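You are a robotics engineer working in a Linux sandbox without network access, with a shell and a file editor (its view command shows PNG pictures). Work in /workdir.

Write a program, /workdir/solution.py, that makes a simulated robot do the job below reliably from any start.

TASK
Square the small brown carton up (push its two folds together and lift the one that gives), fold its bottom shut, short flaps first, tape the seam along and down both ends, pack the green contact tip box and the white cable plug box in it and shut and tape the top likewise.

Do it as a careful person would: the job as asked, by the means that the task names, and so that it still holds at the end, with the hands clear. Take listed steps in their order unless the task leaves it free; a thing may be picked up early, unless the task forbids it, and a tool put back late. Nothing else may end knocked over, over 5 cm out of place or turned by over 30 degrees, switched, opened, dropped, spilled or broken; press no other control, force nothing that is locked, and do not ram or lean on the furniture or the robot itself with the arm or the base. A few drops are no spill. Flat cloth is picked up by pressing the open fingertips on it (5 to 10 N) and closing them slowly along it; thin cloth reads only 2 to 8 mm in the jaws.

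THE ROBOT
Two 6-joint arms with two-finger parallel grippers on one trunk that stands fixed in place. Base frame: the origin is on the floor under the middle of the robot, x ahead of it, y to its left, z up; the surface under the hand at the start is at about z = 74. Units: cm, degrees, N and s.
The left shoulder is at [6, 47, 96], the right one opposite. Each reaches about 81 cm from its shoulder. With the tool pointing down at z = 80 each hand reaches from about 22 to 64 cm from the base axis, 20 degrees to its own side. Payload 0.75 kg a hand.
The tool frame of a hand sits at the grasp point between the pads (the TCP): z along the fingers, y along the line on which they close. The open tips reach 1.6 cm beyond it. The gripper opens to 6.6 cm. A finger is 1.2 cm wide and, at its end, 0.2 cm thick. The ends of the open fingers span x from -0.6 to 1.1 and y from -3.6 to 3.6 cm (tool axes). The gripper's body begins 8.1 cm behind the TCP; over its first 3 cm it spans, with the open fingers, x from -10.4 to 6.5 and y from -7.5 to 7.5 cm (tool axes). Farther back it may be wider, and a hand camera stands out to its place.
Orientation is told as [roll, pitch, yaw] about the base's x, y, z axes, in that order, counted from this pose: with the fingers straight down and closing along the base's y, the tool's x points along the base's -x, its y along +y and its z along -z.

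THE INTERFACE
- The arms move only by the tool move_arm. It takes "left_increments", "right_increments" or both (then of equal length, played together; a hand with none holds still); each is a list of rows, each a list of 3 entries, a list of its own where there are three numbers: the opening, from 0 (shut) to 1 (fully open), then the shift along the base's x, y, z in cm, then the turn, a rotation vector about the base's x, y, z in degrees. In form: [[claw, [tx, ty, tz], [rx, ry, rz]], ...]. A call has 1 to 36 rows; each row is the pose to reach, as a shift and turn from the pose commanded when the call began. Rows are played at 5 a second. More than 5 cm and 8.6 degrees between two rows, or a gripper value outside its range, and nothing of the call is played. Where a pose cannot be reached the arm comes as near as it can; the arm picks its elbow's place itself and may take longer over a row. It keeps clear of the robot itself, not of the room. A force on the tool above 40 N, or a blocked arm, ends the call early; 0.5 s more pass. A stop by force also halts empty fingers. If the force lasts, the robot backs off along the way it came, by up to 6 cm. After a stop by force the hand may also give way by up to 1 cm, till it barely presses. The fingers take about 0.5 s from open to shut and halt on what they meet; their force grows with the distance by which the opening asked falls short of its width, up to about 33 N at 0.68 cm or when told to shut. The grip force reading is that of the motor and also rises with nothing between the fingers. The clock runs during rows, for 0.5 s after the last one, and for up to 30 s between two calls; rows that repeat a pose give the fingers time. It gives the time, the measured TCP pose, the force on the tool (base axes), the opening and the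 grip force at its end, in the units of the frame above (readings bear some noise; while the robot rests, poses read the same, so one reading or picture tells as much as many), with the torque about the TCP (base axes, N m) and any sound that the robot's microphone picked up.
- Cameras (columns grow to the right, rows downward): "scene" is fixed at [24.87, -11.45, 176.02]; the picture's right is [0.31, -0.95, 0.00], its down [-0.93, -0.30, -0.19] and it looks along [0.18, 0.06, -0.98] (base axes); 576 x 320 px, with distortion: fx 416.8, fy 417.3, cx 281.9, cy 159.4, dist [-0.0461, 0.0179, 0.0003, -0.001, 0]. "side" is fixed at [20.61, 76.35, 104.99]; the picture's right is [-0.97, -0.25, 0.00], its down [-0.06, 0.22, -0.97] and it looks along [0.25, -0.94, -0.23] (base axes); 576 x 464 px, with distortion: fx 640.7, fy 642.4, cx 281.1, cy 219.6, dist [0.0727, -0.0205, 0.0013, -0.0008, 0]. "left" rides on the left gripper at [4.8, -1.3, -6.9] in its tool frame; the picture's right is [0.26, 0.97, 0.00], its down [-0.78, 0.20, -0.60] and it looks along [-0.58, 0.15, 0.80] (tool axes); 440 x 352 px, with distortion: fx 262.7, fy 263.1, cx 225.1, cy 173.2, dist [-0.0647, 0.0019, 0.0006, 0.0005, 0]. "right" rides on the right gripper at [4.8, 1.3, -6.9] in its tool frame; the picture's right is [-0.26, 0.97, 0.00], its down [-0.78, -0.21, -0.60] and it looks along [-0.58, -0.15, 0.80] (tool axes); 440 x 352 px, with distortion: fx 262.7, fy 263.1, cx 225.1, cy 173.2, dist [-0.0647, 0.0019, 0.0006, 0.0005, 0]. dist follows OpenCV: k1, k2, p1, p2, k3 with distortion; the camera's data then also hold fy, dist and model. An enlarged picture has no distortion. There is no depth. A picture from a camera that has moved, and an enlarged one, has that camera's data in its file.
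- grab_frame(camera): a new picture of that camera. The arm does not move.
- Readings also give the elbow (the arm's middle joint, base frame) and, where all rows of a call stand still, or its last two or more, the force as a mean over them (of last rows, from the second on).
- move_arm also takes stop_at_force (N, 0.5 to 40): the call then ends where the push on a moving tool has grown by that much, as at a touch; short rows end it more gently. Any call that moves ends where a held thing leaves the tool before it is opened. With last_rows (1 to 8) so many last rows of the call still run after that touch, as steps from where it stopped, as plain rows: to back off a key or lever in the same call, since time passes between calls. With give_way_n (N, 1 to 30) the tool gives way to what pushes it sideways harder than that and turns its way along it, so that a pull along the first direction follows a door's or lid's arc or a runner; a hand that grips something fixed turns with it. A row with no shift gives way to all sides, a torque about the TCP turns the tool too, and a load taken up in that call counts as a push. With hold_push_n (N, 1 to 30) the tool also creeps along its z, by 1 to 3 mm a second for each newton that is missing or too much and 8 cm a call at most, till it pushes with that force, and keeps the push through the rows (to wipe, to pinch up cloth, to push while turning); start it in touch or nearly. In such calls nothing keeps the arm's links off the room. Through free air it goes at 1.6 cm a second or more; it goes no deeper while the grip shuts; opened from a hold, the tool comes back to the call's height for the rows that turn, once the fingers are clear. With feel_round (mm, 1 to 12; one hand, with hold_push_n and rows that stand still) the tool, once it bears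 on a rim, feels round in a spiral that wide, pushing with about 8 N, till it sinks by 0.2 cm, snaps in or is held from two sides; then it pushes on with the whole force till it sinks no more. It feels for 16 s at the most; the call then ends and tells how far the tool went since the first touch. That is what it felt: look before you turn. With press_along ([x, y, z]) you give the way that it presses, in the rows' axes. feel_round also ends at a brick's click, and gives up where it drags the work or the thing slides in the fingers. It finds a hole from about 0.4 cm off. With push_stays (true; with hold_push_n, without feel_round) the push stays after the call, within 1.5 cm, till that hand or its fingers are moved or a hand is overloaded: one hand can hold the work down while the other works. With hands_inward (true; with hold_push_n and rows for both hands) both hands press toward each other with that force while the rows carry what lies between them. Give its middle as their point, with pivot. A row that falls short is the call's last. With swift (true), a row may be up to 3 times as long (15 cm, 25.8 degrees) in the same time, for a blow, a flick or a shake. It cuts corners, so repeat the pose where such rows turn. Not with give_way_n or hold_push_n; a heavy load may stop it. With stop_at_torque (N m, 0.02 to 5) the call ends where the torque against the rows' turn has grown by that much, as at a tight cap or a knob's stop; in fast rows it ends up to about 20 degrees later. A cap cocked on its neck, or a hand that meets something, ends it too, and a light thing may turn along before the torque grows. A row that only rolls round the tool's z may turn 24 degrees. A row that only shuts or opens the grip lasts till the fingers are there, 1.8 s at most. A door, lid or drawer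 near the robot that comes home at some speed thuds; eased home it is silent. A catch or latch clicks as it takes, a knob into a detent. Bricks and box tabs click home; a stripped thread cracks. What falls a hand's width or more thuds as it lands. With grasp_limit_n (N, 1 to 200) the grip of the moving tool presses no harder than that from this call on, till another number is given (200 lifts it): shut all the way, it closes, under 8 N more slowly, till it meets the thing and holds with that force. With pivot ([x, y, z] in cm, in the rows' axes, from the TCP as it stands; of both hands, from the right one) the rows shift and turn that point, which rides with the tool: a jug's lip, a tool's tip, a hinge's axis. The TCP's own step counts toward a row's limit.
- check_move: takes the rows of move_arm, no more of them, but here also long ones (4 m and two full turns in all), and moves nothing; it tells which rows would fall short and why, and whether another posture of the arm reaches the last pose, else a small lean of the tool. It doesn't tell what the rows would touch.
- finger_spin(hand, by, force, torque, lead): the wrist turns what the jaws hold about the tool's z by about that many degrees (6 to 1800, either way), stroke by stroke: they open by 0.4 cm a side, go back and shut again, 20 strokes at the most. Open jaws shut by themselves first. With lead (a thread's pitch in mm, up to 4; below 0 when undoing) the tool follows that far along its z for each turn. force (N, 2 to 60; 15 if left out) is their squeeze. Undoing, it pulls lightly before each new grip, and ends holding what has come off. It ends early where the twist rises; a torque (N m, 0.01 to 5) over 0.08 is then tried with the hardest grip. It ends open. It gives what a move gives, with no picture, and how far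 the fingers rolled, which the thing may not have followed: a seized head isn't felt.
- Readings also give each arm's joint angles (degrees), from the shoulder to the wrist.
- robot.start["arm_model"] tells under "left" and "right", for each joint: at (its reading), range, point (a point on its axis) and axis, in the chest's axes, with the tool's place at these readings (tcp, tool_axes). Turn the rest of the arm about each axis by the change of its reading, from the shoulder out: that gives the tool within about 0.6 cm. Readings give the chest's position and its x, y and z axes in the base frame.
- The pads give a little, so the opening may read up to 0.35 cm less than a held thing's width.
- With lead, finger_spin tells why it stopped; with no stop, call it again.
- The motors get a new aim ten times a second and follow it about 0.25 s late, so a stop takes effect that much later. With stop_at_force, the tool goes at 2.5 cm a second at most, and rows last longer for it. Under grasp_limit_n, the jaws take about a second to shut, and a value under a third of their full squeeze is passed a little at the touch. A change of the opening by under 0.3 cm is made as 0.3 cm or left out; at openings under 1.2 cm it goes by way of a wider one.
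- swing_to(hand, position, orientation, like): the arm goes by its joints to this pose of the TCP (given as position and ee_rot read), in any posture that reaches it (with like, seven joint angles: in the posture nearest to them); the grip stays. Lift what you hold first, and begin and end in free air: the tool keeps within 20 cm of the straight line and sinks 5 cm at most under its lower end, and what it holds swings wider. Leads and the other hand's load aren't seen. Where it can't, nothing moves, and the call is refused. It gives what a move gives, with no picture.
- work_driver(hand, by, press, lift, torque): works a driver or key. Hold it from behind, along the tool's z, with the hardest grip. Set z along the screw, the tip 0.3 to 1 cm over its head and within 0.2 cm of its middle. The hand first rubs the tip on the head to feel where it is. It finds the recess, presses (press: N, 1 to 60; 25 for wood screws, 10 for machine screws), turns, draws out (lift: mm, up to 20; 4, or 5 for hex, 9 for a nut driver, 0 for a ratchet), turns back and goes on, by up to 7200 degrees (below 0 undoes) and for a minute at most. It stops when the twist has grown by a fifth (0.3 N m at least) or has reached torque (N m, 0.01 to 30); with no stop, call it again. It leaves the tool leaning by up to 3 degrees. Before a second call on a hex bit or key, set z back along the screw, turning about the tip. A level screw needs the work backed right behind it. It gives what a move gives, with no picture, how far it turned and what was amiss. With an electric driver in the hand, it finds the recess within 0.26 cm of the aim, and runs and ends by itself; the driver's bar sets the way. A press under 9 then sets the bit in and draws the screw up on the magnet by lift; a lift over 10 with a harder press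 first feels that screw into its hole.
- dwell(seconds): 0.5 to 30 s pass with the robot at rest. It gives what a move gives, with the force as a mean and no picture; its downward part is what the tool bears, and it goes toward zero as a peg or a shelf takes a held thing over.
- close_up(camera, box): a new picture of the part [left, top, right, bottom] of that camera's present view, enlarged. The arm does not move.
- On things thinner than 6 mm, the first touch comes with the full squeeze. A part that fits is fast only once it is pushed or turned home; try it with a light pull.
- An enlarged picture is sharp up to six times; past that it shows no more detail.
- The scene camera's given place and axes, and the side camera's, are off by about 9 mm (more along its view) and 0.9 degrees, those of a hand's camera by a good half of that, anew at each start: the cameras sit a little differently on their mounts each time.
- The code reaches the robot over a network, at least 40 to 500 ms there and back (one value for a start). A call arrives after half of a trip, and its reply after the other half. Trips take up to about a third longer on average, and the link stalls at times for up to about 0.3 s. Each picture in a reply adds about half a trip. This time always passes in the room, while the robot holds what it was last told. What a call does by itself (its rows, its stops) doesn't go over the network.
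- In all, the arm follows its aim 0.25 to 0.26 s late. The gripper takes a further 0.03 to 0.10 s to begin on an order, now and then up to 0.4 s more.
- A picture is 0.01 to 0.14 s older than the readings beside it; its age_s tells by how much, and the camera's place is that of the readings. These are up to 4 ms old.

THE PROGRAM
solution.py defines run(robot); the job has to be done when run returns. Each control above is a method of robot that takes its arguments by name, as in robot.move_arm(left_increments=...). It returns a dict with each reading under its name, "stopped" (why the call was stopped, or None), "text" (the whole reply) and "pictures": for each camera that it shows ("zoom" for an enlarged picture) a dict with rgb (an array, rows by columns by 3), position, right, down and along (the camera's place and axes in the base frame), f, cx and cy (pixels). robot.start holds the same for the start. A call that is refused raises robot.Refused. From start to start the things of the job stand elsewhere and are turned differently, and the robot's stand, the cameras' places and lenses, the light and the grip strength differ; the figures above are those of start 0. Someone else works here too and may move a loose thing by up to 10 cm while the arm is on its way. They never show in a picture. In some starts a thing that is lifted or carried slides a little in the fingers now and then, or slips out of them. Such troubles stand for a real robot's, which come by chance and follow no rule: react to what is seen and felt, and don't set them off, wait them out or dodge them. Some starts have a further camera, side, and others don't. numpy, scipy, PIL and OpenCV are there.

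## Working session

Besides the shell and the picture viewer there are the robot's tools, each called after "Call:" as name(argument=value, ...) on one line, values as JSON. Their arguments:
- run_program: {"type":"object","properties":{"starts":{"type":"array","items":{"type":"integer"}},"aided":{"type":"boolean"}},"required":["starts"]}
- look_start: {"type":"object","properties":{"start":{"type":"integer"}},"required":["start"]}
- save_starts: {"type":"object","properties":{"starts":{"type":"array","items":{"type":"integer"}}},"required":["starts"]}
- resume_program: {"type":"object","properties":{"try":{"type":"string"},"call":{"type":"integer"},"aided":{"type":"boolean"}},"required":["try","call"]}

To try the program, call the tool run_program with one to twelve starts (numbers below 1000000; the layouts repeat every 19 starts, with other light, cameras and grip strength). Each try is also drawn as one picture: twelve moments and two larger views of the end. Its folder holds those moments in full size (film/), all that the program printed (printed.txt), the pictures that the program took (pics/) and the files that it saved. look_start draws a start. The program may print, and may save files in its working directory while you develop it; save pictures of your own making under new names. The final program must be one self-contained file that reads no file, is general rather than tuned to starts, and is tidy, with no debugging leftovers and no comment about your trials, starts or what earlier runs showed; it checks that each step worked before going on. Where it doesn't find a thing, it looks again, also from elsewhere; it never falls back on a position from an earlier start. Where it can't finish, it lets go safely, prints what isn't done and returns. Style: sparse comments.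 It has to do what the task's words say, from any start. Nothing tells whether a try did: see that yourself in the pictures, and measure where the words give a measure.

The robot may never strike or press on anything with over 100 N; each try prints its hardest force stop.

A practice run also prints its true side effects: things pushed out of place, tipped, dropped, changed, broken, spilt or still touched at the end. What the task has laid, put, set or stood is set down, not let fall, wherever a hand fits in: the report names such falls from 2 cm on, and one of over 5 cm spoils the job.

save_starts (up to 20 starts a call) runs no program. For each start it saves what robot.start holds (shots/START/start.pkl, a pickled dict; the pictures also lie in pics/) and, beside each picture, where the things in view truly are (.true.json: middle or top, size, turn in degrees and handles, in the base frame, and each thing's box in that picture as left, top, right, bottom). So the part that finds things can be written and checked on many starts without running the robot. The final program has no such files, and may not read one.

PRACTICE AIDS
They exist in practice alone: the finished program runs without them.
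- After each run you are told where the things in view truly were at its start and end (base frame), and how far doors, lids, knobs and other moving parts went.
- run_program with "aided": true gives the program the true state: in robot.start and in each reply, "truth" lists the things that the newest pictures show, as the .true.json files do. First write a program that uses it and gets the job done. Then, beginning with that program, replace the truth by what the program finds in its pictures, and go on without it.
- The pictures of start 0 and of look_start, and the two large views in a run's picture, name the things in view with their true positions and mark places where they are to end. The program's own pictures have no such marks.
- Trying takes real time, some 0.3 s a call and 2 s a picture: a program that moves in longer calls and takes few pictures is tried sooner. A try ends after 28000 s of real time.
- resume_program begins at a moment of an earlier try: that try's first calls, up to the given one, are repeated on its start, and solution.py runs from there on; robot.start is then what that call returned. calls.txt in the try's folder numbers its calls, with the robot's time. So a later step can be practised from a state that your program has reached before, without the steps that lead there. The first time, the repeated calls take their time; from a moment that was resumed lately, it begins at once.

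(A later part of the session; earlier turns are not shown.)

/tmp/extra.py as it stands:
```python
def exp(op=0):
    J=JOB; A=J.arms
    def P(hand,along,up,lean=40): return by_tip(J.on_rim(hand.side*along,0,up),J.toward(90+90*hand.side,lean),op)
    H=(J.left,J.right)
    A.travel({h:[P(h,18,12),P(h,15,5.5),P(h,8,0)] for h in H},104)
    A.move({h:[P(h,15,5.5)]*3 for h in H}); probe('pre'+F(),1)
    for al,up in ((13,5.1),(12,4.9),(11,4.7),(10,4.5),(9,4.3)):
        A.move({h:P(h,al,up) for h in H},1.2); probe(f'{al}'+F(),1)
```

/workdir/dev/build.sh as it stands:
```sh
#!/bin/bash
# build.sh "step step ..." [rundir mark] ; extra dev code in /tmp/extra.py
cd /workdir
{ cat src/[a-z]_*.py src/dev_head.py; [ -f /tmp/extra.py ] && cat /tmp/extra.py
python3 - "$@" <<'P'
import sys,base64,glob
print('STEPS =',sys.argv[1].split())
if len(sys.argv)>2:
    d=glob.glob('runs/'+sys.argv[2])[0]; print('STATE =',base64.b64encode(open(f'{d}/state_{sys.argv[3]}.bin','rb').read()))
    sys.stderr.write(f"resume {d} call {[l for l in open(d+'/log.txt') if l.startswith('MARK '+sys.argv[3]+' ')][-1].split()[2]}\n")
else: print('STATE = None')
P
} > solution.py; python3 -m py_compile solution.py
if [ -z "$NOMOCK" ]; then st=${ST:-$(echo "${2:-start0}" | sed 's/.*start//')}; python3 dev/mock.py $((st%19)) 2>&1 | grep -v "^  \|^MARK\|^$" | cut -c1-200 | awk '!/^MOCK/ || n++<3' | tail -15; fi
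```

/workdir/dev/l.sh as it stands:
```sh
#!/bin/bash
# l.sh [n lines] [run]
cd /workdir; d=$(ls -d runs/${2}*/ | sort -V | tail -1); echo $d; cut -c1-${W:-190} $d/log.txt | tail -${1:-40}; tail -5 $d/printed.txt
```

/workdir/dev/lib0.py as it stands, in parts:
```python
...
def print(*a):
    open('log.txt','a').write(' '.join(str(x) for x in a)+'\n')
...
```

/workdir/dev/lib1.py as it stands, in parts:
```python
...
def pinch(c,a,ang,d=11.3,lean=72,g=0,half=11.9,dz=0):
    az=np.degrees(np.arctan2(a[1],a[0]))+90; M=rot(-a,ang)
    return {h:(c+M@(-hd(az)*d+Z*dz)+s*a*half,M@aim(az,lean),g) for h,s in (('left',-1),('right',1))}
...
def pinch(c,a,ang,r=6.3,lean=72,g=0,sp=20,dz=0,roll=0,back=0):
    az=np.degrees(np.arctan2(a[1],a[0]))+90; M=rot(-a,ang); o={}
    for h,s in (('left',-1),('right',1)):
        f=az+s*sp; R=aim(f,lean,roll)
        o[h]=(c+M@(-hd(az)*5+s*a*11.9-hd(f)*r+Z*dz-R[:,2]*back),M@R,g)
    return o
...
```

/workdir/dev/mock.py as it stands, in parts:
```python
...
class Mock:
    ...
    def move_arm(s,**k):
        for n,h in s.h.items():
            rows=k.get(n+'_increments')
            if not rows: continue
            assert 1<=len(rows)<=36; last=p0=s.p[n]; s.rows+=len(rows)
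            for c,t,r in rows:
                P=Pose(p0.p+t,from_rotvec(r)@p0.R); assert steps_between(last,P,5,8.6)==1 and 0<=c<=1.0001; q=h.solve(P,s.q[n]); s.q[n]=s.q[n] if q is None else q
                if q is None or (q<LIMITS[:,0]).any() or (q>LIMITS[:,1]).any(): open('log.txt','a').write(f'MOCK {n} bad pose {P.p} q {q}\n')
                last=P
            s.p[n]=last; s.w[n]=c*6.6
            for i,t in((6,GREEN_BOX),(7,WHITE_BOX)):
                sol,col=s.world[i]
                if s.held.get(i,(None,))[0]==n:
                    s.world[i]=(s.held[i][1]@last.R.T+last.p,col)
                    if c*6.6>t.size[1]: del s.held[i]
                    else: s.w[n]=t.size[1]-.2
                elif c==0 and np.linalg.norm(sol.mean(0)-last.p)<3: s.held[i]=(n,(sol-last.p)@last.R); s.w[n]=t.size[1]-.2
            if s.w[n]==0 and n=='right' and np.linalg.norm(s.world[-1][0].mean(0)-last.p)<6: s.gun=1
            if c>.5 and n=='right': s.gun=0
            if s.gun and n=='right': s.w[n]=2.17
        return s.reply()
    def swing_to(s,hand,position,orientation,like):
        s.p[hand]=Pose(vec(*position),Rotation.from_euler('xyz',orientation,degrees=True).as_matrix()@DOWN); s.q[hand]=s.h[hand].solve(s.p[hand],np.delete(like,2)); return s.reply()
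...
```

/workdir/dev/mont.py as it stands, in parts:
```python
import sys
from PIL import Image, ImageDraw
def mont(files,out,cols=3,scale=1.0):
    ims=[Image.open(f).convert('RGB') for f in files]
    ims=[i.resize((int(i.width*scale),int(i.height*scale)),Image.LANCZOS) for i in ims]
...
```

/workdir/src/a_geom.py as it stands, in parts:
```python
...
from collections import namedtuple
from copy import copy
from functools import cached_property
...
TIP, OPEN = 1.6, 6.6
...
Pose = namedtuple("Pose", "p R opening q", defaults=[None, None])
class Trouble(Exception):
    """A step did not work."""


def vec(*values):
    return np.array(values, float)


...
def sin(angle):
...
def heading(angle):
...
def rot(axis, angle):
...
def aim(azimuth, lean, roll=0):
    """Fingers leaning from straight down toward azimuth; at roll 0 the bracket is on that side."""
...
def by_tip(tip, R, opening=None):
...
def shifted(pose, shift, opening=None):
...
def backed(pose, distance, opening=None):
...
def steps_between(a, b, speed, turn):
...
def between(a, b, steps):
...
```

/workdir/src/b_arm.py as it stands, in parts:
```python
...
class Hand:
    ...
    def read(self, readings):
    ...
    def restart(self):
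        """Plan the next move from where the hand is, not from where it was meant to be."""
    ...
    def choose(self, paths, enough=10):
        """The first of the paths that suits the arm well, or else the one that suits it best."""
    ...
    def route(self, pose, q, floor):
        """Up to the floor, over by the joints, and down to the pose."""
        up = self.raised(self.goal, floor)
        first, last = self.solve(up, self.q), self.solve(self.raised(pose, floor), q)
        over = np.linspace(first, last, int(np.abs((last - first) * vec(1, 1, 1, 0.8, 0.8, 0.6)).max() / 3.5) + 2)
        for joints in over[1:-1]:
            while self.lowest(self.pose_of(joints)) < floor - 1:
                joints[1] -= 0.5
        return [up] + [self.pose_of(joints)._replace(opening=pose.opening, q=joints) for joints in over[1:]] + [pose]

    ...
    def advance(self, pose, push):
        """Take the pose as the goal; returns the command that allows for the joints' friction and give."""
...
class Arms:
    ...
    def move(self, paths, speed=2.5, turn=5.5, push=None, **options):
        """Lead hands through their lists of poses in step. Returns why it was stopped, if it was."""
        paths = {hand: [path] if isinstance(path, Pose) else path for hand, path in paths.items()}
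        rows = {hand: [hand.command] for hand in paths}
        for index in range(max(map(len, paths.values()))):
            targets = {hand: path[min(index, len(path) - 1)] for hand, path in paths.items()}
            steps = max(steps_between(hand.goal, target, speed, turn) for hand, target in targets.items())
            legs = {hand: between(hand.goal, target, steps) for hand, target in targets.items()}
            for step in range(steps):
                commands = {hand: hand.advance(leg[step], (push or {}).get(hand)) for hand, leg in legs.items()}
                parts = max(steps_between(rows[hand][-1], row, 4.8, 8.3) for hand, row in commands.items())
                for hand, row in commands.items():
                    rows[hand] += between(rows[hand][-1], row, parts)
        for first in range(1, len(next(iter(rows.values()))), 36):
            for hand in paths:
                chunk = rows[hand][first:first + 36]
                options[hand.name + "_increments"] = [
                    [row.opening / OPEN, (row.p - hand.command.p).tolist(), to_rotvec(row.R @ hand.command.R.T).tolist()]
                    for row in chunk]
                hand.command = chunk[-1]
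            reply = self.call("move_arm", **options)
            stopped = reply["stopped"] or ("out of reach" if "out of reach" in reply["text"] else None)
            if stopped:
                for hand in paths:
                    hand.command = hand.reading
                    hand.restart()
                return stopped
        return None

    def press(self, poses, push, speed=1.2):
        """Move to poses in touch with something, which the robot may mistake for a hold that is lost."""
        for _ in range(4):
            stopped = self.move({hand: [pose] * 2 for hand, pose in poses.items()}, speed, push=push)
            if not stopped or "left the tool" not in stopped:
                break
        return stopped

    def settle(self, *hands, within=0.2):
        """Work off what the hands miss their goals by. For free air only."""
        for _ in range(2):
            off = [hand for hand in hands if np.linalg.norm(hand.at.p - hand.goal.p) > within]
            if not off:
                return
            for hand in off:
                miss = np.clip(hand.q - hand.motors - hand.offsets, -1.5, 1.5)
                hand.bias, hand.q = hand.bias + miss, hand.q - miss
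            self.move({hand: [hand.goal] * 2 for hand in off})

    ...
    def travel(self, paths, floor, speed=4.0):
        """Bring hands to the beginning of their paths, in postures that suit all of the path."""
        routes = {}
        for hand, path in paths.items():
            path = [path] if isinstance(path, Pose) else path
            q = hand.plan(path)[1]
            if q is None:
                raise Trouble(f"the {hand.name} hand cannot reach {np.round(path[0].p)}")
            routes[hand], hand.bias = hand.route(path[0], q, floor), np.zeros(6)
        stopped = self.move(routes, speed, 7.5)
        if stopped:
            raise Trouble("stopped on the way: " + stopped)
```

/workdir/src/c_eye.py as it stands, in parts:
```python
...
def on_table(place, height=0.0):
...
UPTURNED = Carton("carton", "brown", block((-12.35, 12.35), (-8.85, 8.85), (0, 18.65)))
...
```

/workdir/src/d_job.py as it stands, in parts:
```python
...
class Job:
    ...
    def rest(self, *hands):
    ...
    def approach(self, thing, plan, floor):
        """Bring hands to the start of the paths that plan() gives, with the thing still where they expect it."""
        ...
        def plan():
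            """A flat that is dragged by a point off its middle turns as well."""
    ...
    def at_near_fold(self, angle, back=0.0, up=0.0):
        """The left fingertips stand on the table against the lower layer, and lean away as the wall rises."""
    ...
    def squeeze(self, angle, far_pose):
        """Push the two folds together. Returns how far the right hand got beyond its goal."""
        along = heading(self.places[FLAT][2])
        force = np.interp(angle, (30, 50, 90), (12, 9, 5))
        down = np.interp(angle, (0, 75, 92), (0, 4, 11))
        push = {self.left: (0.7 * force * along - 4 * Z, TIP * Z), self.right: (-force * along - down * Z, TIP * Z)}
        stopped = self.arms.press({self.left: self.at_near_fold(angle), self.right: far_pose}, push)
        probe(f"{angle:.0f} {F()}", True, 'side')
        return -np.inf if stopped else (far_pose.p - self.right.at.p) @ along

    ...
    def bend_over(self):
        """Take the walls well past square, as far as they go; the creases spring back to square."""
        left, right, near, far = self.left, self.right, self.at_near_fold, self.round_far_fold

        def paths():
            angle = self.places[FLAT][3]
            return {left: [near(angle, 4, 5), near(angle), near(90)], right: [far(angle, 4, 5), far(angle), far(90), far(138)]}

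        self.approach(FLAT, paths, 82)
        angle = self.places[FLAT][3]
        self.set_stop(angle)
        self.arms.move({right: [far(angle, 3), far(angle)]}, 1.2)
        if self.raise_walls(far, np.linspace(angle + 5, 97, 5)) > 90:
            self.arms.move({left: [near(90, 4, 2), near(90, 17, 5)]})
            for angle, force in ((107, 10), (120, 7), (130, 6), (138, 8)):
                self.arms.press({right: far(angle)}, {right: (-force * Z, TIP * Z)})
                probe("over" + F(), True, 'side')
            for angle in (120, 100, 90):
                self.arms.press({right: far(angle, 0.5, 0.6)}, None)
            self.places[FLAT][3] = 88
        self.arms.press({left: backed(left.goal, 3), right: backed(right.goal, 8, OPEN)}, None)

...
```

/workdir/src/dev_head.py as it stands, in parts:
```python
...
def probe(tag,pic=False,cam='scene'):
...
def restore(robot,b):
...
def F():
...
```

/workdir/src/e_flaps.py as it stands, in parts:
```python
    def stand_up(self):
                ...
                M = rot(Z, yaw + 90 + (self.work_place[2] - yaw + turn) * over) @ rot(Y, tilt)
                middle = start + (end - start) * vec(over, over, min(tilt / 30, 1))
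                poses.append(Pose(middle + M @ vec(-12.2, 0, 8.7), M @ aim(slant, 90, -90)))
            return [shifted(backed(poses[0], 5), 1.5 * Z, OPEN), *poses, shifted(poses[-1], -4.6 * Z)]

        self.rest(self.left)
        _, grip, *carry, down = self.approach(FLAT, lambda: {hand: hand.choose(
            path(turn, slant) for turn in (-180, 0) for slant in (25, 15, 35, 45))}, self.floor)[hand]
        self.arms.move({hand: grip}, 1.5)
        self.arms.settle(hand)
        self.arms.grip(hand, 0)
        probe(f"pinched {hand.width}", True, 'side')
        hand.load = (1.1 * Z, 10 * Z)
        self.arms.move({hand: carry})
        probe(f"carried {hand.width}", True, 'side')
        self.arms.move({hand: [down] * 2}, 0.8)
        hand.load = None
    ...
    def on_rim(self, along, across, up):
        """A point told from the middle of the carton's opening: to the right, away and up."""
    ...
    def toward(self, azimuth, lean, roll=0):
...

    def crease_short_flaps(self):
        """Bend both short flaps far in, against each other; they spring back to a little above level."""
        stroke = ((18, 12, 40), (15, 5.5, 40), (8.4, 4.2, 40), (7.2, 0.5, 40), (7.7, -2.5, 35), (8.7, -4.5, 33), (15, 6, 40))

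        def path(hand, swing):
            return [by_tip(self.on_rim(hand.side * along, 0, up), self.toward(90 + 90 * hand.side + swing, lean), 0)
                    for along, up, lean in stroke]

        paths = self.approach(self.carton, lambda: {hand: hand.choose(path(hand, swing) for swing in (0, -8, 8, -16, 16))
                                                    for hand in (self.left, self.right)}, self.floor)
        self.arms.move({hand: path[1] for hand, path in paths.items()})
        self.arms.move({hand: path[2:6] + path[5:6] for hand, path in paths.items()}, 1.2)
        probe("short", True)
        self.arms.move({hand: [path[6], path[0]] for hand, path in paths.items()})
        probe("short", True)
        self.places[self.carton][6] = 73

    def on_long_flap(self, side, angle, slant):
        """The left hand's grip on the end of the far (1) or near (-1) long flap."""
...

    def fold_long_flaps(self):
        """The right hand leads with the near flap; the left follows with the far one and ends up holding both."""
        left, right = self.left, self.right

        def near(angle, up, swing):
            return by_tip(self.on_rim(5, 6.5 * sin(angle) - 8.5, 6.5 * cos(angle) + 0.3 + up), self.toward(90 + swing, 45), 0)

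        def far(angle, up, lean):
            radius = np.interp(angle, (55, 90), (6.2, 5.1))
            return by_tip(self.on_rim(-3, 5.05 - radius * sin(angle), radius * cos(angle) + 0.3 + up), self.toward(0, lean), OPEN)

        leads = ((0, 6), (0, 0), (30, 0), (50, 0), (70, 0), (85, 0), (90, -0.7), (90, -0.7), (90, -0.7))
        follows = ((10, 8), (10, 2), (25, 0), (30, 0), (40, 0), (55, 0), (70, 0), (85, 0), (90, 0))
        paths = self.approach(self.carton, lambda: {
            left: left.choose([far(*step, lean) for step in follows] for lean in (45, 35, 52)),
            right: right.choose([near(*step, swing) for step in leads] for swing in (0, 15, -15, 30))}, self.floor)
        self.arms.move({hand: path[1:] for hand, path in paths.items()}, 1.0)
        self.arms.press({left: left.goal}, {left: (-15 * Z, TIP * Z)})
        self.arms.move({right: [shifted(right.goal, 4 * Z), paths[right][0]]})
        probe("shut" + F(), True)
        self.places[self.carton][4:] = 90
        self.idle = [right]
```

View /workdir/m1.png

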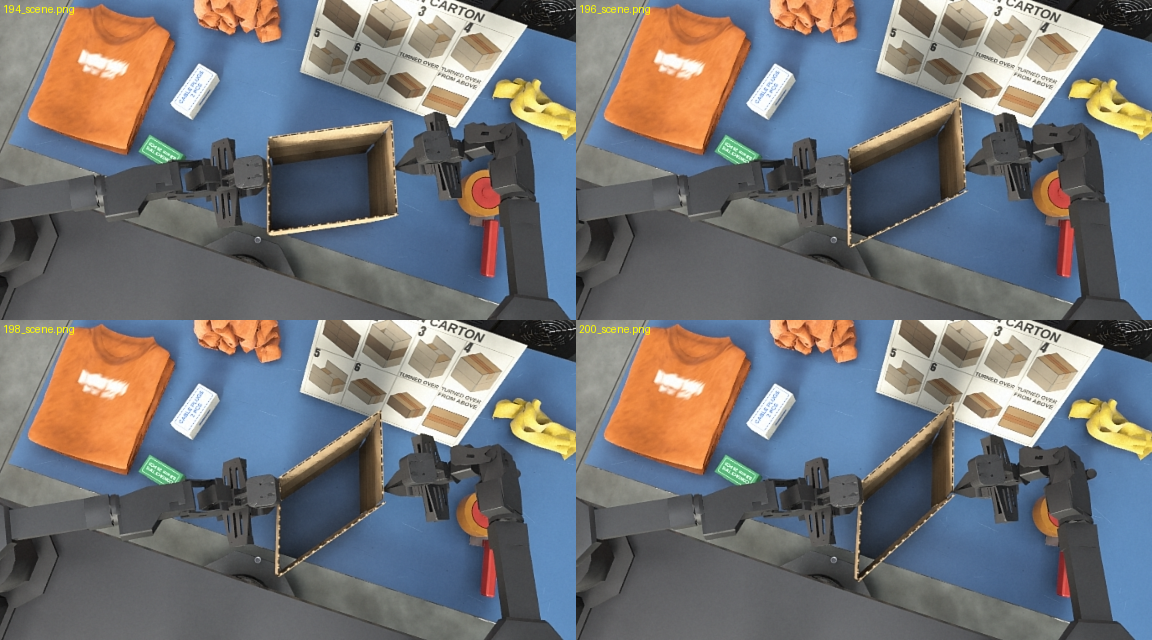

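```bash
cd /workdir && rm /tmp/extra.py
python3 - <<'E'
s=open('src/e_flaps.py').read()
a=s.index('    def crease_short_flaps'); b=s.index('    def fold_long_flaps')
s=s[:a]+'''    def on_long_flap(self, side, angle, lean):
        """The left hand's grip on the end of the far (1) or near (-1) long flap."""
        turn = rot(heading(self.places[self.carton][2]), side * angle)
        return Pose(self.on_rim(-9.8, 8.65 * side, 0) + turn @ (6 * Z), turn @ self.toward(0, lean))

    def pinch_long_flap(self, side):
        """Returns the poses that twist it inward."""
        hand = self.left

        def path(lean):
            grip = self.on_long_flap(side, 0, lean)
            return [backed(grip, 6.5, 4.6), grip] + [self.on_long_flap(side, angle, lean) for angle in (25, 40, 60, 80)]

        _, grip, *twists = self.approach(self.carton, lambda: {hand: hand.choose(map(path, (75, 65, 85, 55)))}, self.floor)[hand]
        self.arms.move({hand: shifted(grip, 0)}, 1.5)
        self.arms.settle(hand)
        self.arms.grip(hand, 0)
        probe(f"pinched {hand.width}", True)
        return twists

    def crease_short_flaps(self):
        """Bend both far in; they spring back to a little above level.

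        The open carton shears easily, so the first is pushed close to the wall that is held. It then keeps the carton square.
        """
        hand, place = self.right, self.places[self.carton]
        place[:4] = *(on_table(place) + 8.6 * sin(place[3]) * heading(place[2]))[:2], place[2], 0
        pushed = ((17, 6, 11, 40), (15, 6, 6, 40), (8.2, 6, 4.4, 40), (6.8, 4.5, 0.8, 40), (7.3, 3, -2.6, 35), (8.6, 3, -4.6, 33),
                  (8.6, 3, -4.6, 33), (9, 3, 5, 38))
        hooked = ((-15, 0, 12, 40), (-14.6, 0, 6.8, 40), (-8.5, 0, 4.8, 40), (-6.8, 0, 2.2, 32), (-6.6, 0, -0.8, 25),
                  (-7.4, 0, -2.8, 22), (-8.6, 0, -4.4, 22), (-8.6, 0, -4.4, 22), (-7, 0, 3, 25), (-4, 0, 11, 25))
        path = [by_tip(self.on_rim(*point), self.toward(azimuth, lean), 0)
                for stroke, azimuth in ((pushed, 168), ([(5, 0, 12, 40)], 180), (hooked, 180)) for *point, lean in stroke]
        self.arms.travel({hand: path}, self.floor)
        for pose in path[1:]:
            self.arms.move({hand: pose}, 1.3)
            probe(F(), True)
        place[6] = 73

    def tuck_short_flaps(self, twists):
        """The first long flap only passes over the short ones if they are pressed level, one after the other."""
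        left, right = self.left, self.right

        def presses(tilt):
            R = rot(heading(self.places[self.carton][2] + 90), tilt) @ self.toward(-90, 0)
            return [by_tip(self.on_rim(5.5 * end, -3.5, up), R, 0)
                    for end, up in ((0, 12), (-1, 5), (-1, -1.7), (-1, 5), (1, 5), (1, -1.7), (1, 12))]

        path = right.choose(map(presses, (10, 20, 0, 30)))
        self.arms.travel({right: path}, self.floor)
        self.arms.move({left: shifted(twists[0], -Z)}, turn=4)
        probe("25", True)
        self.arms.move({right: path[1:6]}, 1.5)
        probe("pressed", True)
        self.arms.move({left: shifted(twists[1], -Z)}, turn=4)
        probe("twisted", True)
        self.arms.move({right: path[6]})

    def crease_long_flap(self, twists):
        hand = self.left
        self.arms.move({hand: twists[1:] + twists[-1:]}, turn=4)
        probe("twisted", True)
        self.arms.move({hand: twists[-2:0:-1]}, turn=4)
        self.arms.grip(hand, 2)
        self.arms.move({hand: backed(twists[1], 7)})
        probe("let go", True)

    def crease_flaps(self):
        twists = self.pinch_long_flap(1)
        self.crease_short_flaps()
        self.tuck_short_flaps(twists)
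        self.crease_long_flap(twists)
        self.places[self.carton][4] = 35
        self.rest(self.right)
        self.crease_long_flap(self.pinch_long_flap(-1))
        self.places[self.carton][5] = 35

'''+s[b:]
s=s.replace("{hand: shifted(grip, 0)}","{hand: grip}")
open('src/e_flaps.py','w').write(s)
s=open('src/b_arm.py').read()
s=s.replace("for joints in over[1:]] + [pose]","for joints in over[1:]] + [pose] * 3")
open('src/b_arm.py','w').write(s)
E
dev/build.sh "crease_flaps fold_long_flaps" 057_start0 stand_up
```

```text
== 0 rows 509resume runs/057_start0 call 153
```

Call:
resume_program(try="057_start0", call=153, aided=true)

```text
start 0: the program ran to its end; ended at 312 s after 47 calls; force stops 3, the hardest at 52 N; side effects: none; picture: runs/059_start0/film.png
truly, at the start (base frame, cm): small brown carton middle [46.1, -7.1, 74.2], turned -90.0 degrees; green contact tip box middle [40.8, 17.8, 75.7], turned 77.0 degrees; small brown carton inside top [41.7, -7.1, 82.8], turned -90.0 degrees; white cable plug box middle [56.5, 21.0, 76.2], turned -20.0 degrees; small brown carton left bottom flap middle [37.1, -3.7, 74.9], turned to 0.0 degrees (shut 90.0, open 0.0); small brown carton left wall middle [46.1, -3.6, 74.9], turned to 2.0 degrees (shut 90.0, open 0.0); small brown carton front bottom flap middle [36.8, -7.2, 74.2], turned to 0.0 degrees (shut 90.0, open 0.0); small brown carton back bottom flap middle [36.9, -24.2, 75.2], turned to 0.0 degrees (shut 90.0, open 0.0); small brown carton left top flap middle [55.1, -3.5, 74.9], turned to 0.0 degrees (shut 90.0, open 0.0); folded orange t-shirt middle [51.0, 46.6, 76.9], turned -89.0 degrees; folded orange t-shirt middle [51.6, 45.8, 74.9], turned -91.0 degrees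; small brown carton back wall middle [46.3, -24.1, 75.2], turned to 178.0 degrees (shut 90.0, open 0.0); small brown carton front top flap middle [55.5, -7.1, 74.2], turned to 0.0 degrees (shut 90.0, open 0.0)
truly, at the end (base frame, cm): small brown carton middle [49.9, -23.5, 87.6], turned 104.0 degrees; green contact tip box middle [35.4, 23.9, 75.7], turned 77.0 degrees; small brown carton inside top [41.5, -25.6, 92.1], turned 104.0 degrees; white cable plug box middle [53.0, 21.6, 76.2], turned -14.0 degrees; small brown carton right bottom flap middle [38.7, -14.6, 96.4], turned to 20.4 degrees (shut 90.0, open 0.0); small brown carton right wall middle [38.5, -13.1, 87.6], turned to 85.3 degrees (shut 90.0, open 0.0); small brown carton front bottom flap middle [49.8, -23.6, 97.0], turned to 0.9 degrees (shut 90.0, open 0.0); small brown carton right top flap middle [38.5, -13.1, 78.7], turned to -0.0 degrees (shut 90.0, open 0.0); small brown carton back bottom flap middle [32.7, -26.3, 97.0], turned to -0.4 degrees (shut 90.0, open 0.0); small brown carton back wall middle [32.8, -26.3, 87.6], turned to 94.7 degrees (shut 90.0, open 0.0); small brown carton front top flap middle [49.8, -23.6, 78.3], turned to 1.2 degrees (shut 90.0, open 0.0); small brown carton left bottom flap middle [44.0, -35.5, 96.4], turned to 17.4 degrees (shut 90.0, open 0.0); small brown carton back top flap middle [32.9, -26.3, 78.3], turned to 2.0 degrees (shut 90.0, open 0.0); small brown carton left wall middle [44.2, -36.8, 87.6], turned to 85.3 degrees (shut 90.0, open 0.0); small brown carton left top flap middle [44.2, -36.8, 78.7], turned to -0.0 degrees (shut 90.0, open 0.0); carton leaflet middle [75.2, -23.2, 87.3], turned -93.0 degrees
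truly, parts that move: small brown carton left bottom flap turns from 90 (shut) to 0 (open) degrees: 0 at the start, 0 to 46.6 on the way, 17.4 at the end; small brown carton left wall turns from 90 (shut) to 0 (open) degrees: 2 at the start, 2 to 88.7 on the way, 85.3 at the end; small brown carton front bottom flap turns from 90 (shut) to 0 (open) degrees: 0 at the start, -2.2 to 1.4 on the way, 0.9 at the end; small brown carton back bottom flap turns from 90 (shut) to 0 (open) degrees: 0 at the start, -0.8 to 1.4 on the way, -0.4 at the end; small brown carton left top flap turns from 90 (shut) to 0 (open) degrees: 0 at the start, 0 to 0 on the way, -0 at the end; small brown carton back wall turns from 90 (shut) to 0 (open) degrees: 178 at the start, 91.3 to 178 on the way, 94.7 at the end; small brown carton front top flap turns from 90 (shut) to 0 (open) degrees: 0 at the start, -8.5 to 1.7 on the way, 1.2 at the end; small brown carton right bottom flap turns from 90 (shut) to 0 (open) degrees: -0 at the start, -0 to 41.7 on the way, 20.4 at the end
```

```bash
cd /workdir && W=200 dev/l.sh 60
```

```text
runs/059_start0/
  see 156 carto 1 None near [ 38. -16. -67.   7.   0.   0.  -0.] 
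  see 157 carto 2 [ 38.4 -15.8 -67.    7.4   0.1   0.   -0.3] [-0.1 -0.4  0. ]
   162 pinched 0.0 l[-0.29 -0.04  0.06] r[0.26 0.33 0.99] W76.6 c:[48.0, -17.9, 87.6] y109.0 t90
  !! posture 163 right [  3.84  24.28  67.07  39.72  93.56 -96.38] [  5.   26.1  63.   39.3  94.9 -96.6]
   165  F l[ 3. -4. -2.] r[ 8.  0. 17.] l[-0.34  0.03  0.12] r[0.46 0.54 2.31] W76.6 c:[47.9, -18.0, 87.6] y109.0 t90 frontB:-2 leftB:7
   167  F l[ 3. -3. -2.] r[5. 1. 2.] l[-0.37  0.05  0.05] r[0.18 0.24 1.73] W83.1 c:[47.6, -16.3, 87.6] y112.0 t90 leftB:8
   169  F l[ 3. -3. -2.] r[6. 3. 9.] l[-0.37  0.06  0.16] r[0.35 0.56 2.48] W85.4 backT:8 c:[48.1, -18.9, 88.9] y107.0 t91 frontT:-2 leftB:44
   171  F l[ 2. -2. -2.] r[ 7.  5. 34.] l[-0.37  0.06  0.16] r[0.72 1.39 5.18] W85.3 backT:15 c:[47.1, -19.1, 88.8] y107.0 t91 frontB:-2 frontT:-8 leftB:47
  >> 172 stopped in row 2 (right hand): the force on the tool passed its limit at 49 N (the readings are from after the stop); the commanded pose is now the measured one
   173  F l[1. 0. 1.] r[0. 1. 0.] l[-0.34  0.07  0.29] r[0. 0. 0.] W88.7 c:[48.9, -18.2, 87.6] y105.0 t90 leftB:20
  >> 174 stopped in row 6 (right hand): the force on the tool passed its limit at 48 N (the readings are from after the stop); the commanded pose is now the measured one
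   175  F l[-1.  0.  0.] r[-1.  0.  0.] l[-0.34  0.06  0.18] r[0. 0. 0.] W88.5 c:[49.1, -18.2, 87.7] y105.0 t90 leftB:20
   177  F l[-0.  0. -0.] r[ 0. -0. -3.] l[-0.34  0.06  0.18] r[0.11 0.02 0.36] W86.5 c:[49.2, -18.8, 87.6] y105.0 t90 leftB:17
   179  F l[-1.  0.  0.] r[ 2.  0. -2.] l[-0.34  0.06  0.18] r[0.02 0.1  0.65] W86.5 c:[49.2, -18.8, 87.6] y105.0 t90 leftB:17
   181  F l[ 0.  0. -0.] r[-4. -5. -2.] l[-0.34  0.06  0.18] r[0.15 0.17 0.56] W86.5 c:[49.2, -18.8, 87.6] y105.0 t90 leftB:17
   183  F l[-0. -1. -0.] r[1. 1. 3.] l[-0.34  0.06  0.18] r[0.15 0.04 0.44] W86.5 c:[49.2, -18.8, 87.6] y105.0 t90 leftB:17
   185  F l[-1.  0.  1.] r[4. 6. 4.] l[-0.34  0.06  0.18] r[-0.29  0.37  1.32] W87.3 c:[49.9, -20.2, 87.6] y105.0 t90 leftB:17 rightB:14
   187  F l[-0.  0.  0.] r[ 1. -2. 10.] l[-0.34  0.06  0.18] r[0.07 0.18 1.31] W87.4 c:[50.0, -20.1, 87.7] y105.0 t90 frontT:2 leftB:17 rightB:34
   189  F l[ 0. -0.  0.] r[ 4. -3. 27.] l[-0.34  0.06  0.18] r[ 0.3  -0.02  2.17] W87.1 c:[50.0, -20.9, 87.7] y104.0 t90 leftB:17 rightB:42
  >> 190 stopped in row 2 (right hand): the force on the tool passed its limit at 52 N (the readings are from after the stop); the commanded pose is now the measured one
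   191  F l[0. 0. 0.] r[1. 2. 1.] l[-0.34  0.06  0.18] r[0. 0. 0.] W87.0 c:[50.2, -23.2, 87.6] y103.0 t90 leftB:17 rightB:24
   193  F l[-1.  0.  1.] r[-2. -0. 36.] l[-0.34  0.06  0.18] r[-0.05  0.82  4.74] W86.3 c:[49.2, -23.0, 88.9] y101.0 t91 leftB:17 rightB:23
   195  F l[-1. -0.  0.] r[-3. -2. 38.] l[-0.34  0.06  0.18] r[-0.1   0.81  4.69] W86.3 backT:2 c:[49.0, -23.1, 88.8] y101.0 t91 leftB:17 rightB:23
   197  F l[-0.  0. -1.] r[-0.  1. -2.] l[-0.34  0.06  0.18] r[ 0.1  -0.08  0.28] W85.3 backT:2 c:[49.9, -23.5, 87.6] y104.0 t90 leftB:17 rightB:20
   199  F l[-0.  0. -0.] r[ 0.  1. -3.] l[-0.34  0.06  0.18] r[ 0.2  -0.3   0.29] W85.3 backT:2 c:[49.9, -23.5, 87.6] y104.0 t90 leftB:17 rightB:20
  >> 200 right hand out of reach, approached as far as the arm can: row 22 (row 22: the arm can't take that pose from this posture; short by 1.1 cm and 4.0 degrees)
FAILED stopped on the way: out of reach
```

```bash
cd /workdir && python3 - <<'E'
s=open('src/b_arm.py').read()
s=s.replace('''"""Lead hands through their lists of poses in step. Returns why it was stopped, if it was."""''','''"""Lead hands through their lists of poses in step, allowing for the forces that they are to push with."""''')
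s=s.replace('''                    hand.restart()
                return stopped
        return None
''','''                    hand.restart()
                raise (Slipped if "left the tool" in stopped else Trouble)("the arm was stopped: " + stopped)
''')
a=s.index('    def press('); b=s.index('    def settle')
s=s[:a]+'''    def press(self, poses, push=None, speed=1.2):
        """Move to poses in touch with something, which the robot may mistake for a hold that is lost."""
        for _ in range(4):
            with suppress(Slipped):
                return self.move({hand: [pose] * 2 for hand, pose in poses.items()}, speed, push=push)

'''+s[b:]
s=s.replace('''        stopped = self.move(routes, speed, 7.5)
        if stopped:
            raise Trouble("stopped on the way: " + stopped)
''','''        self.move(routes, speed, 7.5)
''')
open('src/b_arm.py','w').write(s)
s=open('src/a_geom.py').read()
s=s.replace('from copy import copy','from contextlib import suppress\nfrom copy import copy')
s=s.replace('''    """A step did not work."""
''','''    """A step did not work."""


class Slipped(Trouble):
    """What a hand held has left it."""
''')
open('src/a_geom.py','w').write(s)
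s=open('src/d_job.py').read()
s=s.replace("        stopped = self.arms.press({self.left: self.at_near_fold(angle)","        self.arms.press({self.left: self.at_near_fold(angle)")
s=s.replace("        return -np.inf if stopped else (far_pose","        return (far_pose")
s=s.replace("0.5, 0.6)}, None)","0.5, 0.6)})").replace("8, OPEN)}, None)","8, OPEN)})")
open('src/d_job.py','w').write(s)

s=open('src/e_flaps.py').read()
a=s.index('    def on_long_flap'); b=s.index('    def tuck_short_flaps')
s=s[:a]+'''    def pinch(self, hand, plan):
        """Take a flap between the fingers; plan() gives paths from before it. Returns the rest of the one chosen."""
        _, grip, *rest = self.approach(self.carton, lambda: {hand: hand.choose(plan())}, self.floor)[hand]
        self.arms.move({hand: grip}, 1.5)
        self.arms.settle(hand)
        if not 0.1 < self.arms.grip(hand, 0) < 0.6:
            raise Trouble("missed the flap")
        probe(f"pinched {hand.width}", True)
        self.idle.remove(hand)
        return rest

    def unpinch(self, hand, opening):
        self.arms.grip(hand, opening)
        self.arms.move({hand: backed(hand.goal, 6.5)})
        self.idle.append(hand)

    def steady_near_flap(self):
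        grips = (Pose(self.on_rim(2, -8.65, 6.8), self.toward(azimuth, lean)) for lean in (15, 30) for azimuth in (180, 0))
        return [[backed(grip, 6.5, 4.6), grip] for grip in grips]

    def twist_long_flap(self, side):
        """Paths that grip the left end of the far (1) or near (-1) long flap and twist it inward."""
        for lean in (75, 65, 85, 55):
            turns = [rot(heading(self.places[self.carton][2]), side * angle) for angle in (0, 25, 40, 60, 80)]
            poses = [Pose(self.on_rim(-9.5, 8.65 * side, 0) + turn @ (6 * Z), turn @ self.toward(0, lean)) for turn in turns]
            yield [backed(poses[0], 6.5, 4.6)] + poses

    def crease_short_flap(self, hand):
        """Bend it far in; it springs back to a little above level. Pushed close to the wall that is held, the carton hardly shears."""
        stroke = ((17, 6, 11, 40), (15, 6, 6, 40), (8.2, 6, 4.4, 40), (6.8, 4.5, 0.8, 40), (7.3, 3, -2.6, 35), (8.6, 3, -4.6, 33),
                  (8.6, 3, -4.6, 33), (9, 3, 5, 38), (17, 3, 11, 40))
        path = hand.choose([by_tip(self.on_rim(*(hand.side * vec(along, across)), up), self.toward(90 + 90 * hand.side - swing, lean), 0)
                            for along, across, up, lean in stroke] for swing in (12, 20, 5))
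        self.arms.travel({hand: path}, self.floor)
        for pose in path[1:]:
            self.arms.move({hand: pose}, 1.3)
            probe(F(), True)

'''+s[b:]
a=s.index('    def crease_long_flap'); b=s.index('    def fold_long_flaps')
s=s[:a]+'''    def crease_long_flap(self, twists):
        self.arms.move({self.left: twists[1:] + twists[-1:]}, turn=4)
        probe("twisted", True)
        self.arms.move({self.left: twists[-2:0:-1]}, turn=4)
        self.unpinch(self.left, 2)
        probe("let go", True)

    def crease_flaps(self):
        left, right = self.left, self.right
        self.pinch(right, self.steady_near_flap)
        self.crease_short_flap(left)
        self.unpinch(right, 4)
        place = self.places[self.carton]
        place[:4] = *(on_table(place) - 8.6 * sin(place[3]) * heading(place[2]))[:2], place[2], 0
        self.rest(right)
        twists = self.pinch(left, lambda: self.twist_long_flap(1))
        self.crease_short_flap(right)
        self.tuck_short_flaps(twists)
        self.crease_long_flap(twists)
        self.places[self.carton][4:] = 35, 0, 86
        self.rest(right)
        self.crease_long_flap(self.pinch(left, lambda: self.twist_long_flap(-1)))
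        self.places[self.carton][5] = 35

'''+s[b:]
open('src/e_flaps.py','w').write(s)
s=open('dev/mock.py').read()
s=s.replace("            if s.gun and n=='right': s.w[n]=2.17\n","            if s.gun and n=='right': s.w[n]=2.17\n            if s.w[n]==0: s.w[n]=0.26\n")
open('dev/mock.py','w').write(s)
E
dev/build.sh "crease_flaps fold_long_flaps" 057_start0 stand_up
```

```text
== 0 rows 589resume runs/057_start0 call 153
```

Call:
resume_program(try="057_start0", call=153, aided=true)

```text
start 0: the program ran to its end; ended at 306 s after 32 calls; force stops 0; side effects: none; picture: runs/060_start0/film.png
truly, at the start (base frame, cm): small brown carton middle [46.1, -7.1, 74.2], turned -90.0 degrees; green contact tip box middle [40.8, 17.8, 75.7], turned 77.0 degrees; small brown carton inside top [41.7, -7.1, 82.8], turned -90.0 degrees; white cable plug box middle [56.5, 21.0, 76.2], turned -20.0 degrees; small brown carton left bottom flap middle [37.1, -3.7, 74.9], turned to 0.0 degrees (shut 90.0, open 0.0); small brown carton left wall middle [46.1, -3.6, 74.9], turned to 2.0 degrees (shut 90.0, open 0.0); small brown carton front bottom flap middle [36.8, -7.2, 74.2], turned to 0.0 degrees (shut 90.0, open 0.0); small brown carton back bottom flap middle [36.9, -24.2, 75.2], turned to 0.0 degrees (shut 90.0, open 0.0); small brown carton left top flap middle [55.1, -3.5, 74.9], turned to 0.0 degrees (shut 90.0, open 0.0); folded orange t-shirt middle [51.0, 46.6, 76.9], turned -89.0 degrees; folded orange t-shirt middle [51.6, 45.8, 74.9], turned -91.0 degrees; small brown carton back wall middle [46.3, -24.1, 75.2], turned to 178.0 degrees (shut 90.0, open 0.0); small brown carton front top flap middle [55.5, -7.1, 74.2],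 turned to 0.0 degrees (shut 90.0, open 0.0)
truly, at the end (base frame, cm): small brown carton middle [46.9, -21.1, 87.6], turned 110.0 degrees; green contact tip box middle [35.4, 23.9, 75.7], turned 77.0 degrees; small brown carton inside top [38.7, -24.1, 92.1], turned 110.0 degrees; white cable plug box middle [53.0, 21.6, 76.2], turned -14.0 degrees; small brown carton left bottom flap middle [42.4, -31.3, 96.6], turned to 0.0 degrees (shut 90.0, open 0.0); small brown carton right bottom flap middle [34.1, -8.5, 96.6], turned to 1.3 degrees (shut 90.0, open 0.0); small brown carton left wall middle [42.4, -31.3, 87.6], turned to 60.9 degrees (shut 90.0, open 0.0); small brown carton back bottom flap middle [29.6, -18.7, 97.0], turned to -0.7 degrees (shut 90.0, open 0.0); small brown carton right wall middle [34.1, -8.4, 87.6], turned to 60.9 degrees (shut 90.0, open 0.0); red tape gun middle [46.1, -54.4, 76.9], turned 8.0 degrees; small brown carton front bottom flap middle [46.8, -21.1, 97.0], turned to 0.1 degrees (shut 90.0, open 0.0); small brown carton back wall middle [29.7, -18.7, 87.6], turned to 119.1 degrees (shut 90.0, open 0.0); small brown carton left top flap middle [42.4, -31.3, 78.7], turned to 0.0 degrees (shut 90.0, open 0.0); folded orange t-shirt middle [51.0, 46.6, 76.9], turned -89.0 degrees; orange t-shirt middle [80.7, 20.8, 78.4], its own corners (two of the hem, then the upper outer ends) [[71.3, 20.0, 74.3], [81.7, 22.7, 74.2], [72.6, 7.9, 75.2], [73.8, 26.7, 74.1]], the middle of its top edge [91.7, 17.6, 74.4], 12% lying open; folded orange t-shirt middle [51.6, 45.8, 74.9], turned -91.0 degrees
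truly, parts that move: small brown carton left bottom flap turns from 90 (shut) to 0 (open) degrees: 0 at the start, 0 to 0 on the way, 0 at the end; small brown carton left wall turns from 90 (shut) to 0 (open) degrees: 2 at the start, 2 to 82.9 on the way, 60.9 at the end; small brown carton front bottom flap turns from 90 (shut) to 0 (open) degrees: 0 at the start, 0 to 0.1 on the way, 0.1 at the end; small brown carton back bottom flap turns from 90 (shut) to 0 (open) degrees: 0 at the start, -5.5 to 1.4 on the way, -0.7 at the end; small brown carton left top flap turns from 90 (shut) to 0 (open) degrees: 0 at the start, 0 to 0 on the way, 0 at the end; small brown carton back wall turns from 90 (shut) to 0 (open) degrees: 178 at the start, 97.1 to 178 on the way, 119.1 at the end; small brown carton front top flap turns from 90 (shut) to 0 (open) degrees: 0 at the start, -1.5 to 1.4 on the way, 0.2 at the end; small brown carton right bottom flap turns from 90 (shut) to 0 (open) degrees: -0 at the start, -0 to 11 on the way, 1.3 at the end
```

```bash
cd /workdir && W=200 dev/l.sh 60
```

```text
runs/060_start0/
  !! posture 154 right [ 36.91  -2.94  95.28  14.62  84.14 -77.04] [ 37.6  -1.4  91.5  14.6  85.6 -79. ]
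  see 155 carto 1 None near [ 38. -16. -67.   7.   0.   0.  -0.] 
  see 156 carto 2 [ 38.5 -15.8 -67.1   7.4   0.6   0.   -0.2] [ 0.  -0.4 -0.1]
   161 pinched 0.23 l[-0.58 -0.22 -0.49] r[-0.08  0.11  0.04] W82.9 c:[46.7, -13.1, 87.6] y113.0 t90
   164  F l[ 1. -1.  2.] r[ 3.  3. -0.] l[-0.06 -0.1  -0.77] r[-0.13  0.07  0.06] W82.9 c:[46.7, -13.1, 87.6] y113.0 t90
   166  F l[-2. 18.  0.] r[ 2. -6.  0.] l[ 0.72  0.53 -0.67] r[ 0.28 -0.46  0.11] W49.9 backB:-6 c:[47.8, -21.4, 87.7] y119.0 t90 rightB:11
   168  F l[-4.  8.  2.] r[ 2. -0. -0.] l[ 0.36 -0.12 -0.45] r[-0.01 -0.2   0.11] W33.5 c:[44.8, -27.5, 87.7] y114.0 t89 rightB:2
   170  F l[-6. 12.  0.] r[ 2. -2.  0.] l[-0.04 -0.08 -0.71] r[-0.03 -0.17  0.11] W42.4 c:[46.0, -25.2, 87.7] y113.0 t90 rightB:3
   172  F l[ 4. -7. -2.] r[ 2.  2. -0.] l[ 0.14  0.09 -1.07] r[-0.1  -0.11  0.19] W51.7 c:[46.9, -22.5, 87.7] y113.0 t90
   174  F l[ 3. -7. -0.] r[ 2.  0. -0.] l[ 0.12  0.15 -1.19] r[-0.1  -0.11  0.19] W52.3 c:[46.9, -22.4, 87.7] y113.0 t90
   176  F l[-0.  0. -3.] r[1. 1. 0.] l[-0.04 -0.07 -1.15] r[-0.12 -0.08  0.19] W53.4 c:[47.0, -22.0, 87.6] y113.0 t89
   178  F l[ 3. -6.  1.] r[2. 1. 1.] l[-0.   -0.   -0.93] r[-0.12 -0.08  0.26] W54.8 c:[47.0, -21.6, 87.6] y113.0 t89
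  see 183 carto 1 None near [ 38. -15. -67.   0.   1.   0.  -0.] 
  see 184 carto 2 None near [ 38. -15. -67.   0.   1.   0.  -0.] 
  >> 185 left hand out of reach, approached as far as the arm can: row 14 (row 14: the arm can't take that pose from this posture; short by 3.7 cm and 6.0 degrees)
FAILED the arm was stopped: out of reach
```

```bash
cd /workdir && ls runs | tail -3 && ls runs/060_start0/pics/*.png | xargs -n1 basename | tr '\n' ' '; python3 dev/mont.py m1.png 2 1 $(ls runs/060_start0/pics/*_scene.png | sed -n '2,5p')
```

```text
058_start0
059_start0
060_start0
188_zoom.png 190_right.png 191_zoom.png 196_scene.png 199_scene.png 201_scene.png 203_scene.png 205_scene.png 207_scene.png 209_scene.png 211_scene.png 213_scene.png 218_left.png 219_zoom.png 
```

View /workdir/m1.png

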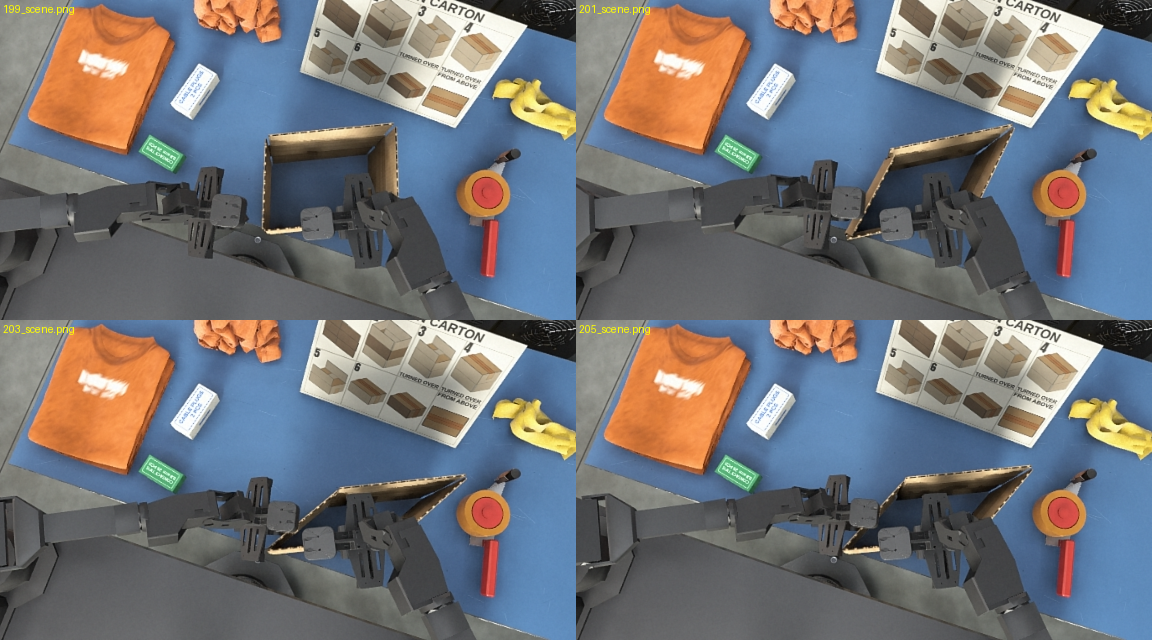

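```bash
cd /workdir && cat > /tmp/s.py <<'E'
exec(open('/workdir/dev/env.py').read())
exec(open('/workdir/src/dev_head.py').read())
class R: start={}; Refused=Exception
J=restore(R,open('runs/057_start0/state_stand_up.bin','rb').read())
J.places[UPTURNED]=vec(38,-15,-67,0,0,0,0)
h=J.left
def show(poses):
    q=h.q
    for a in poses:
        for p in between(h.goal,a,steps_between(h.goal,a,4,7.5)):
            h.advance(p,None); print(h.q.round(),end=' ')
    print()
for x in (38,44,49):
  for side in (1,-1):
    J.places[UPTURNED][0]=x
    print(x,side,[(round(h.plan(p)[0]),h.plan(p)[1][3:].round()) for p in J.twist_long_flap(side)])
J.places[UPTURNED][0]=38
p=h.choose(J.twist_long_flap(1)); q=h.plan(p)[1]
show(h.route(p[0],q,104))
rest=Pose(vec(24,55,110),aim(0,10)); show(h.route(rest,h.plan([rest])[1],104))
E
python3 /tmp/s.py
```

```text
38 1 [(25, array([-47., -29.,  37.])), (2, array([-85., -19.,  76.])), (25, array([-32., -45.,  22.])), (4, array([ 45.,  23., -54.]))]
38 -1 [(24, array([ 13., -25., -11.])), (-1, array([ 45.,  -7., -43.])), (25, array([  8., -43.,  -6.])), (8, array([-17.,  14.,  19.]))]
44 1 [(24, array([-61., -31.,  50.])), (1, array([-97., -24.,  86.])), (25, array([-43., -44.,  31.])), (4, array([ 45.,  30., -56.]))]
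44 -1 [(20, array([ -8., -22.,   7.])), (-4, array([-40.,  -4.,  39.])), (25, array([ -5., -41.,   4.])), (13, array([  9.,  16., -10.]))]
49 1 [(22, array([-72., -32.,  60.])), (1, array([-106.,  -29.,   94.])), (25, array([-51., -43.,  39.])), (5, array([ 43.,  36., -55.]))]
49 -1 [(18, array([-26., -22.,  22.])), (2, array([  97.,    9., -101.])), (25, array([-16., -39.,  11.])), (18, array([ 23.,  19., -27.]))]
[-29. -36. 115.   5.  93. -28.] [-26. -34. 114.   2.  88. -25.] [-23. -33. 114.  -1.  84. -21.] [-21. -31. 114.  -4.  80. -18.] [-18. -30. 113.  -7.  76. -14.] [-15. -28. 113. -10.  71. -11.] [-12. -27. 113. -13.  67.  -7.] [-10. -25. 112. -16.  63.  -4.] [ -7. -23. 112. -19.  59.  -0.] [ -4. -22. 112. -21.  54.   3.] [ -1. -20. 111. -24.  50.   7.] [  1. -19. 111. -27.  46.  11.] [  4. -17. 111. -30.  42.  14.] [  7. -15. 110. -33.  37.  18.] [  9. -14. 110. -36.  33.  21.] [ 12. -12. 110. -39.  29.  25.] [ 15. -11. 109. -42.  25.  28.] [ 18.  -9. 109. -45.  20.  32.] [ 20.  -8. 109. -48.  16.  35.] [ 23.  -6. 108. -51.  12.  39.] [ 26.  -4. 108. -54.   8.  42.] [ 29.  -3. 108. -57.   3.  46.] [ 31.  -1. 107. -59.  -1.  49.] [ 34.   0. 107. -62.  -5.  53.] [ 35.   1. 107. -64.  -7.  55.] [ 37.   2. 107. -65.  -9.  56.] [ 38.   3. 107. -67. -11.  58.] [ 40.   4. 106. -68. -14.  60.] [ 41.   4. 106. -70. -16.  62.] [ 42.   5. 106. -71. -18.  63.] [ 44.   6. 106. -73. -20.  65.] [ 45.   7. 106. -74. -22.  67.] [ 45.   9. 108. -63. -24.  55.] [ 45.  11. 111. -54. -26.  45.] [ 45.  14. 113. -47. -29.  37.] [ 45.  14. 113. -47. -29.  37.] [ 45.  14. 113. -47. -29.  37.] 
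[ 45.  11. 111. -54. -26.  45.] [ 45.   9. 108. -63. -24.  55.] [ 45.   7. 106. -74. -22.  67.] [ 44.   6. 106. -73. -20.  65.] [ 42.   5. 106. -71. -18.  63.] [ 41.   4. 106. -70. -16.  62.] [ 40.   4. 106. -68. -14.  60.] [ 38.   3. 107. -67. -11.  58.] [ 37.   2. 107. -65.  -9.  56.] [ 35.   1. 107. -64.  -7.  55.] [ 34.   0. 107. -62.  -5.  53.] [ 31.  -1. 107. -59.  -1.  49.] [ 29.  -3. 108. -57.   3.  46.] [ 26.  -4. 108. -54.   8.  42.] [ 23.  -6. 108. -51.  12.  39.] [ 20.  -8. 109. -48.  16.  35.] [ 18.  -9. 109. -45.  20.  32.] [ 15. -11. 109. -42.  25.  28.] [ 12. -12. 110. -39.  29.  25.] [  9. -14. 110. -36.  33.  21.] [  7. -15. 110. -33.  37.  18.] [  4. -17. 111. -30.  42.  14.] [  1. -19. 111. -27.  46.  11.] [ -1. -20. 111. -24.  50.   7.] [ -4. -22. 112. -21.  54.   3.] [ -7. -23. 112. -19.  59.  -0.] [-10. -25. 112. -16.  63.  -4.] [-12. -27. 113. -13.  67.  -7.] [-15. -28. 113. -10.  71. -11.] [-18. -30. 113.  -7.  76. -14.] [-21. -31. 114.  -4.  80. -18.] [-23. -33. 114.  -1.  84. -21.] [-26. -34. 114.   2.  88. -25.] [-29. -36. 115.   5.  93. -28.] [-29. -36. 115.   5.  93. -28.] [-29. -36. 115.   5.  93. -28.] [-29. -36. 115.   5.  93. -28.] 
```

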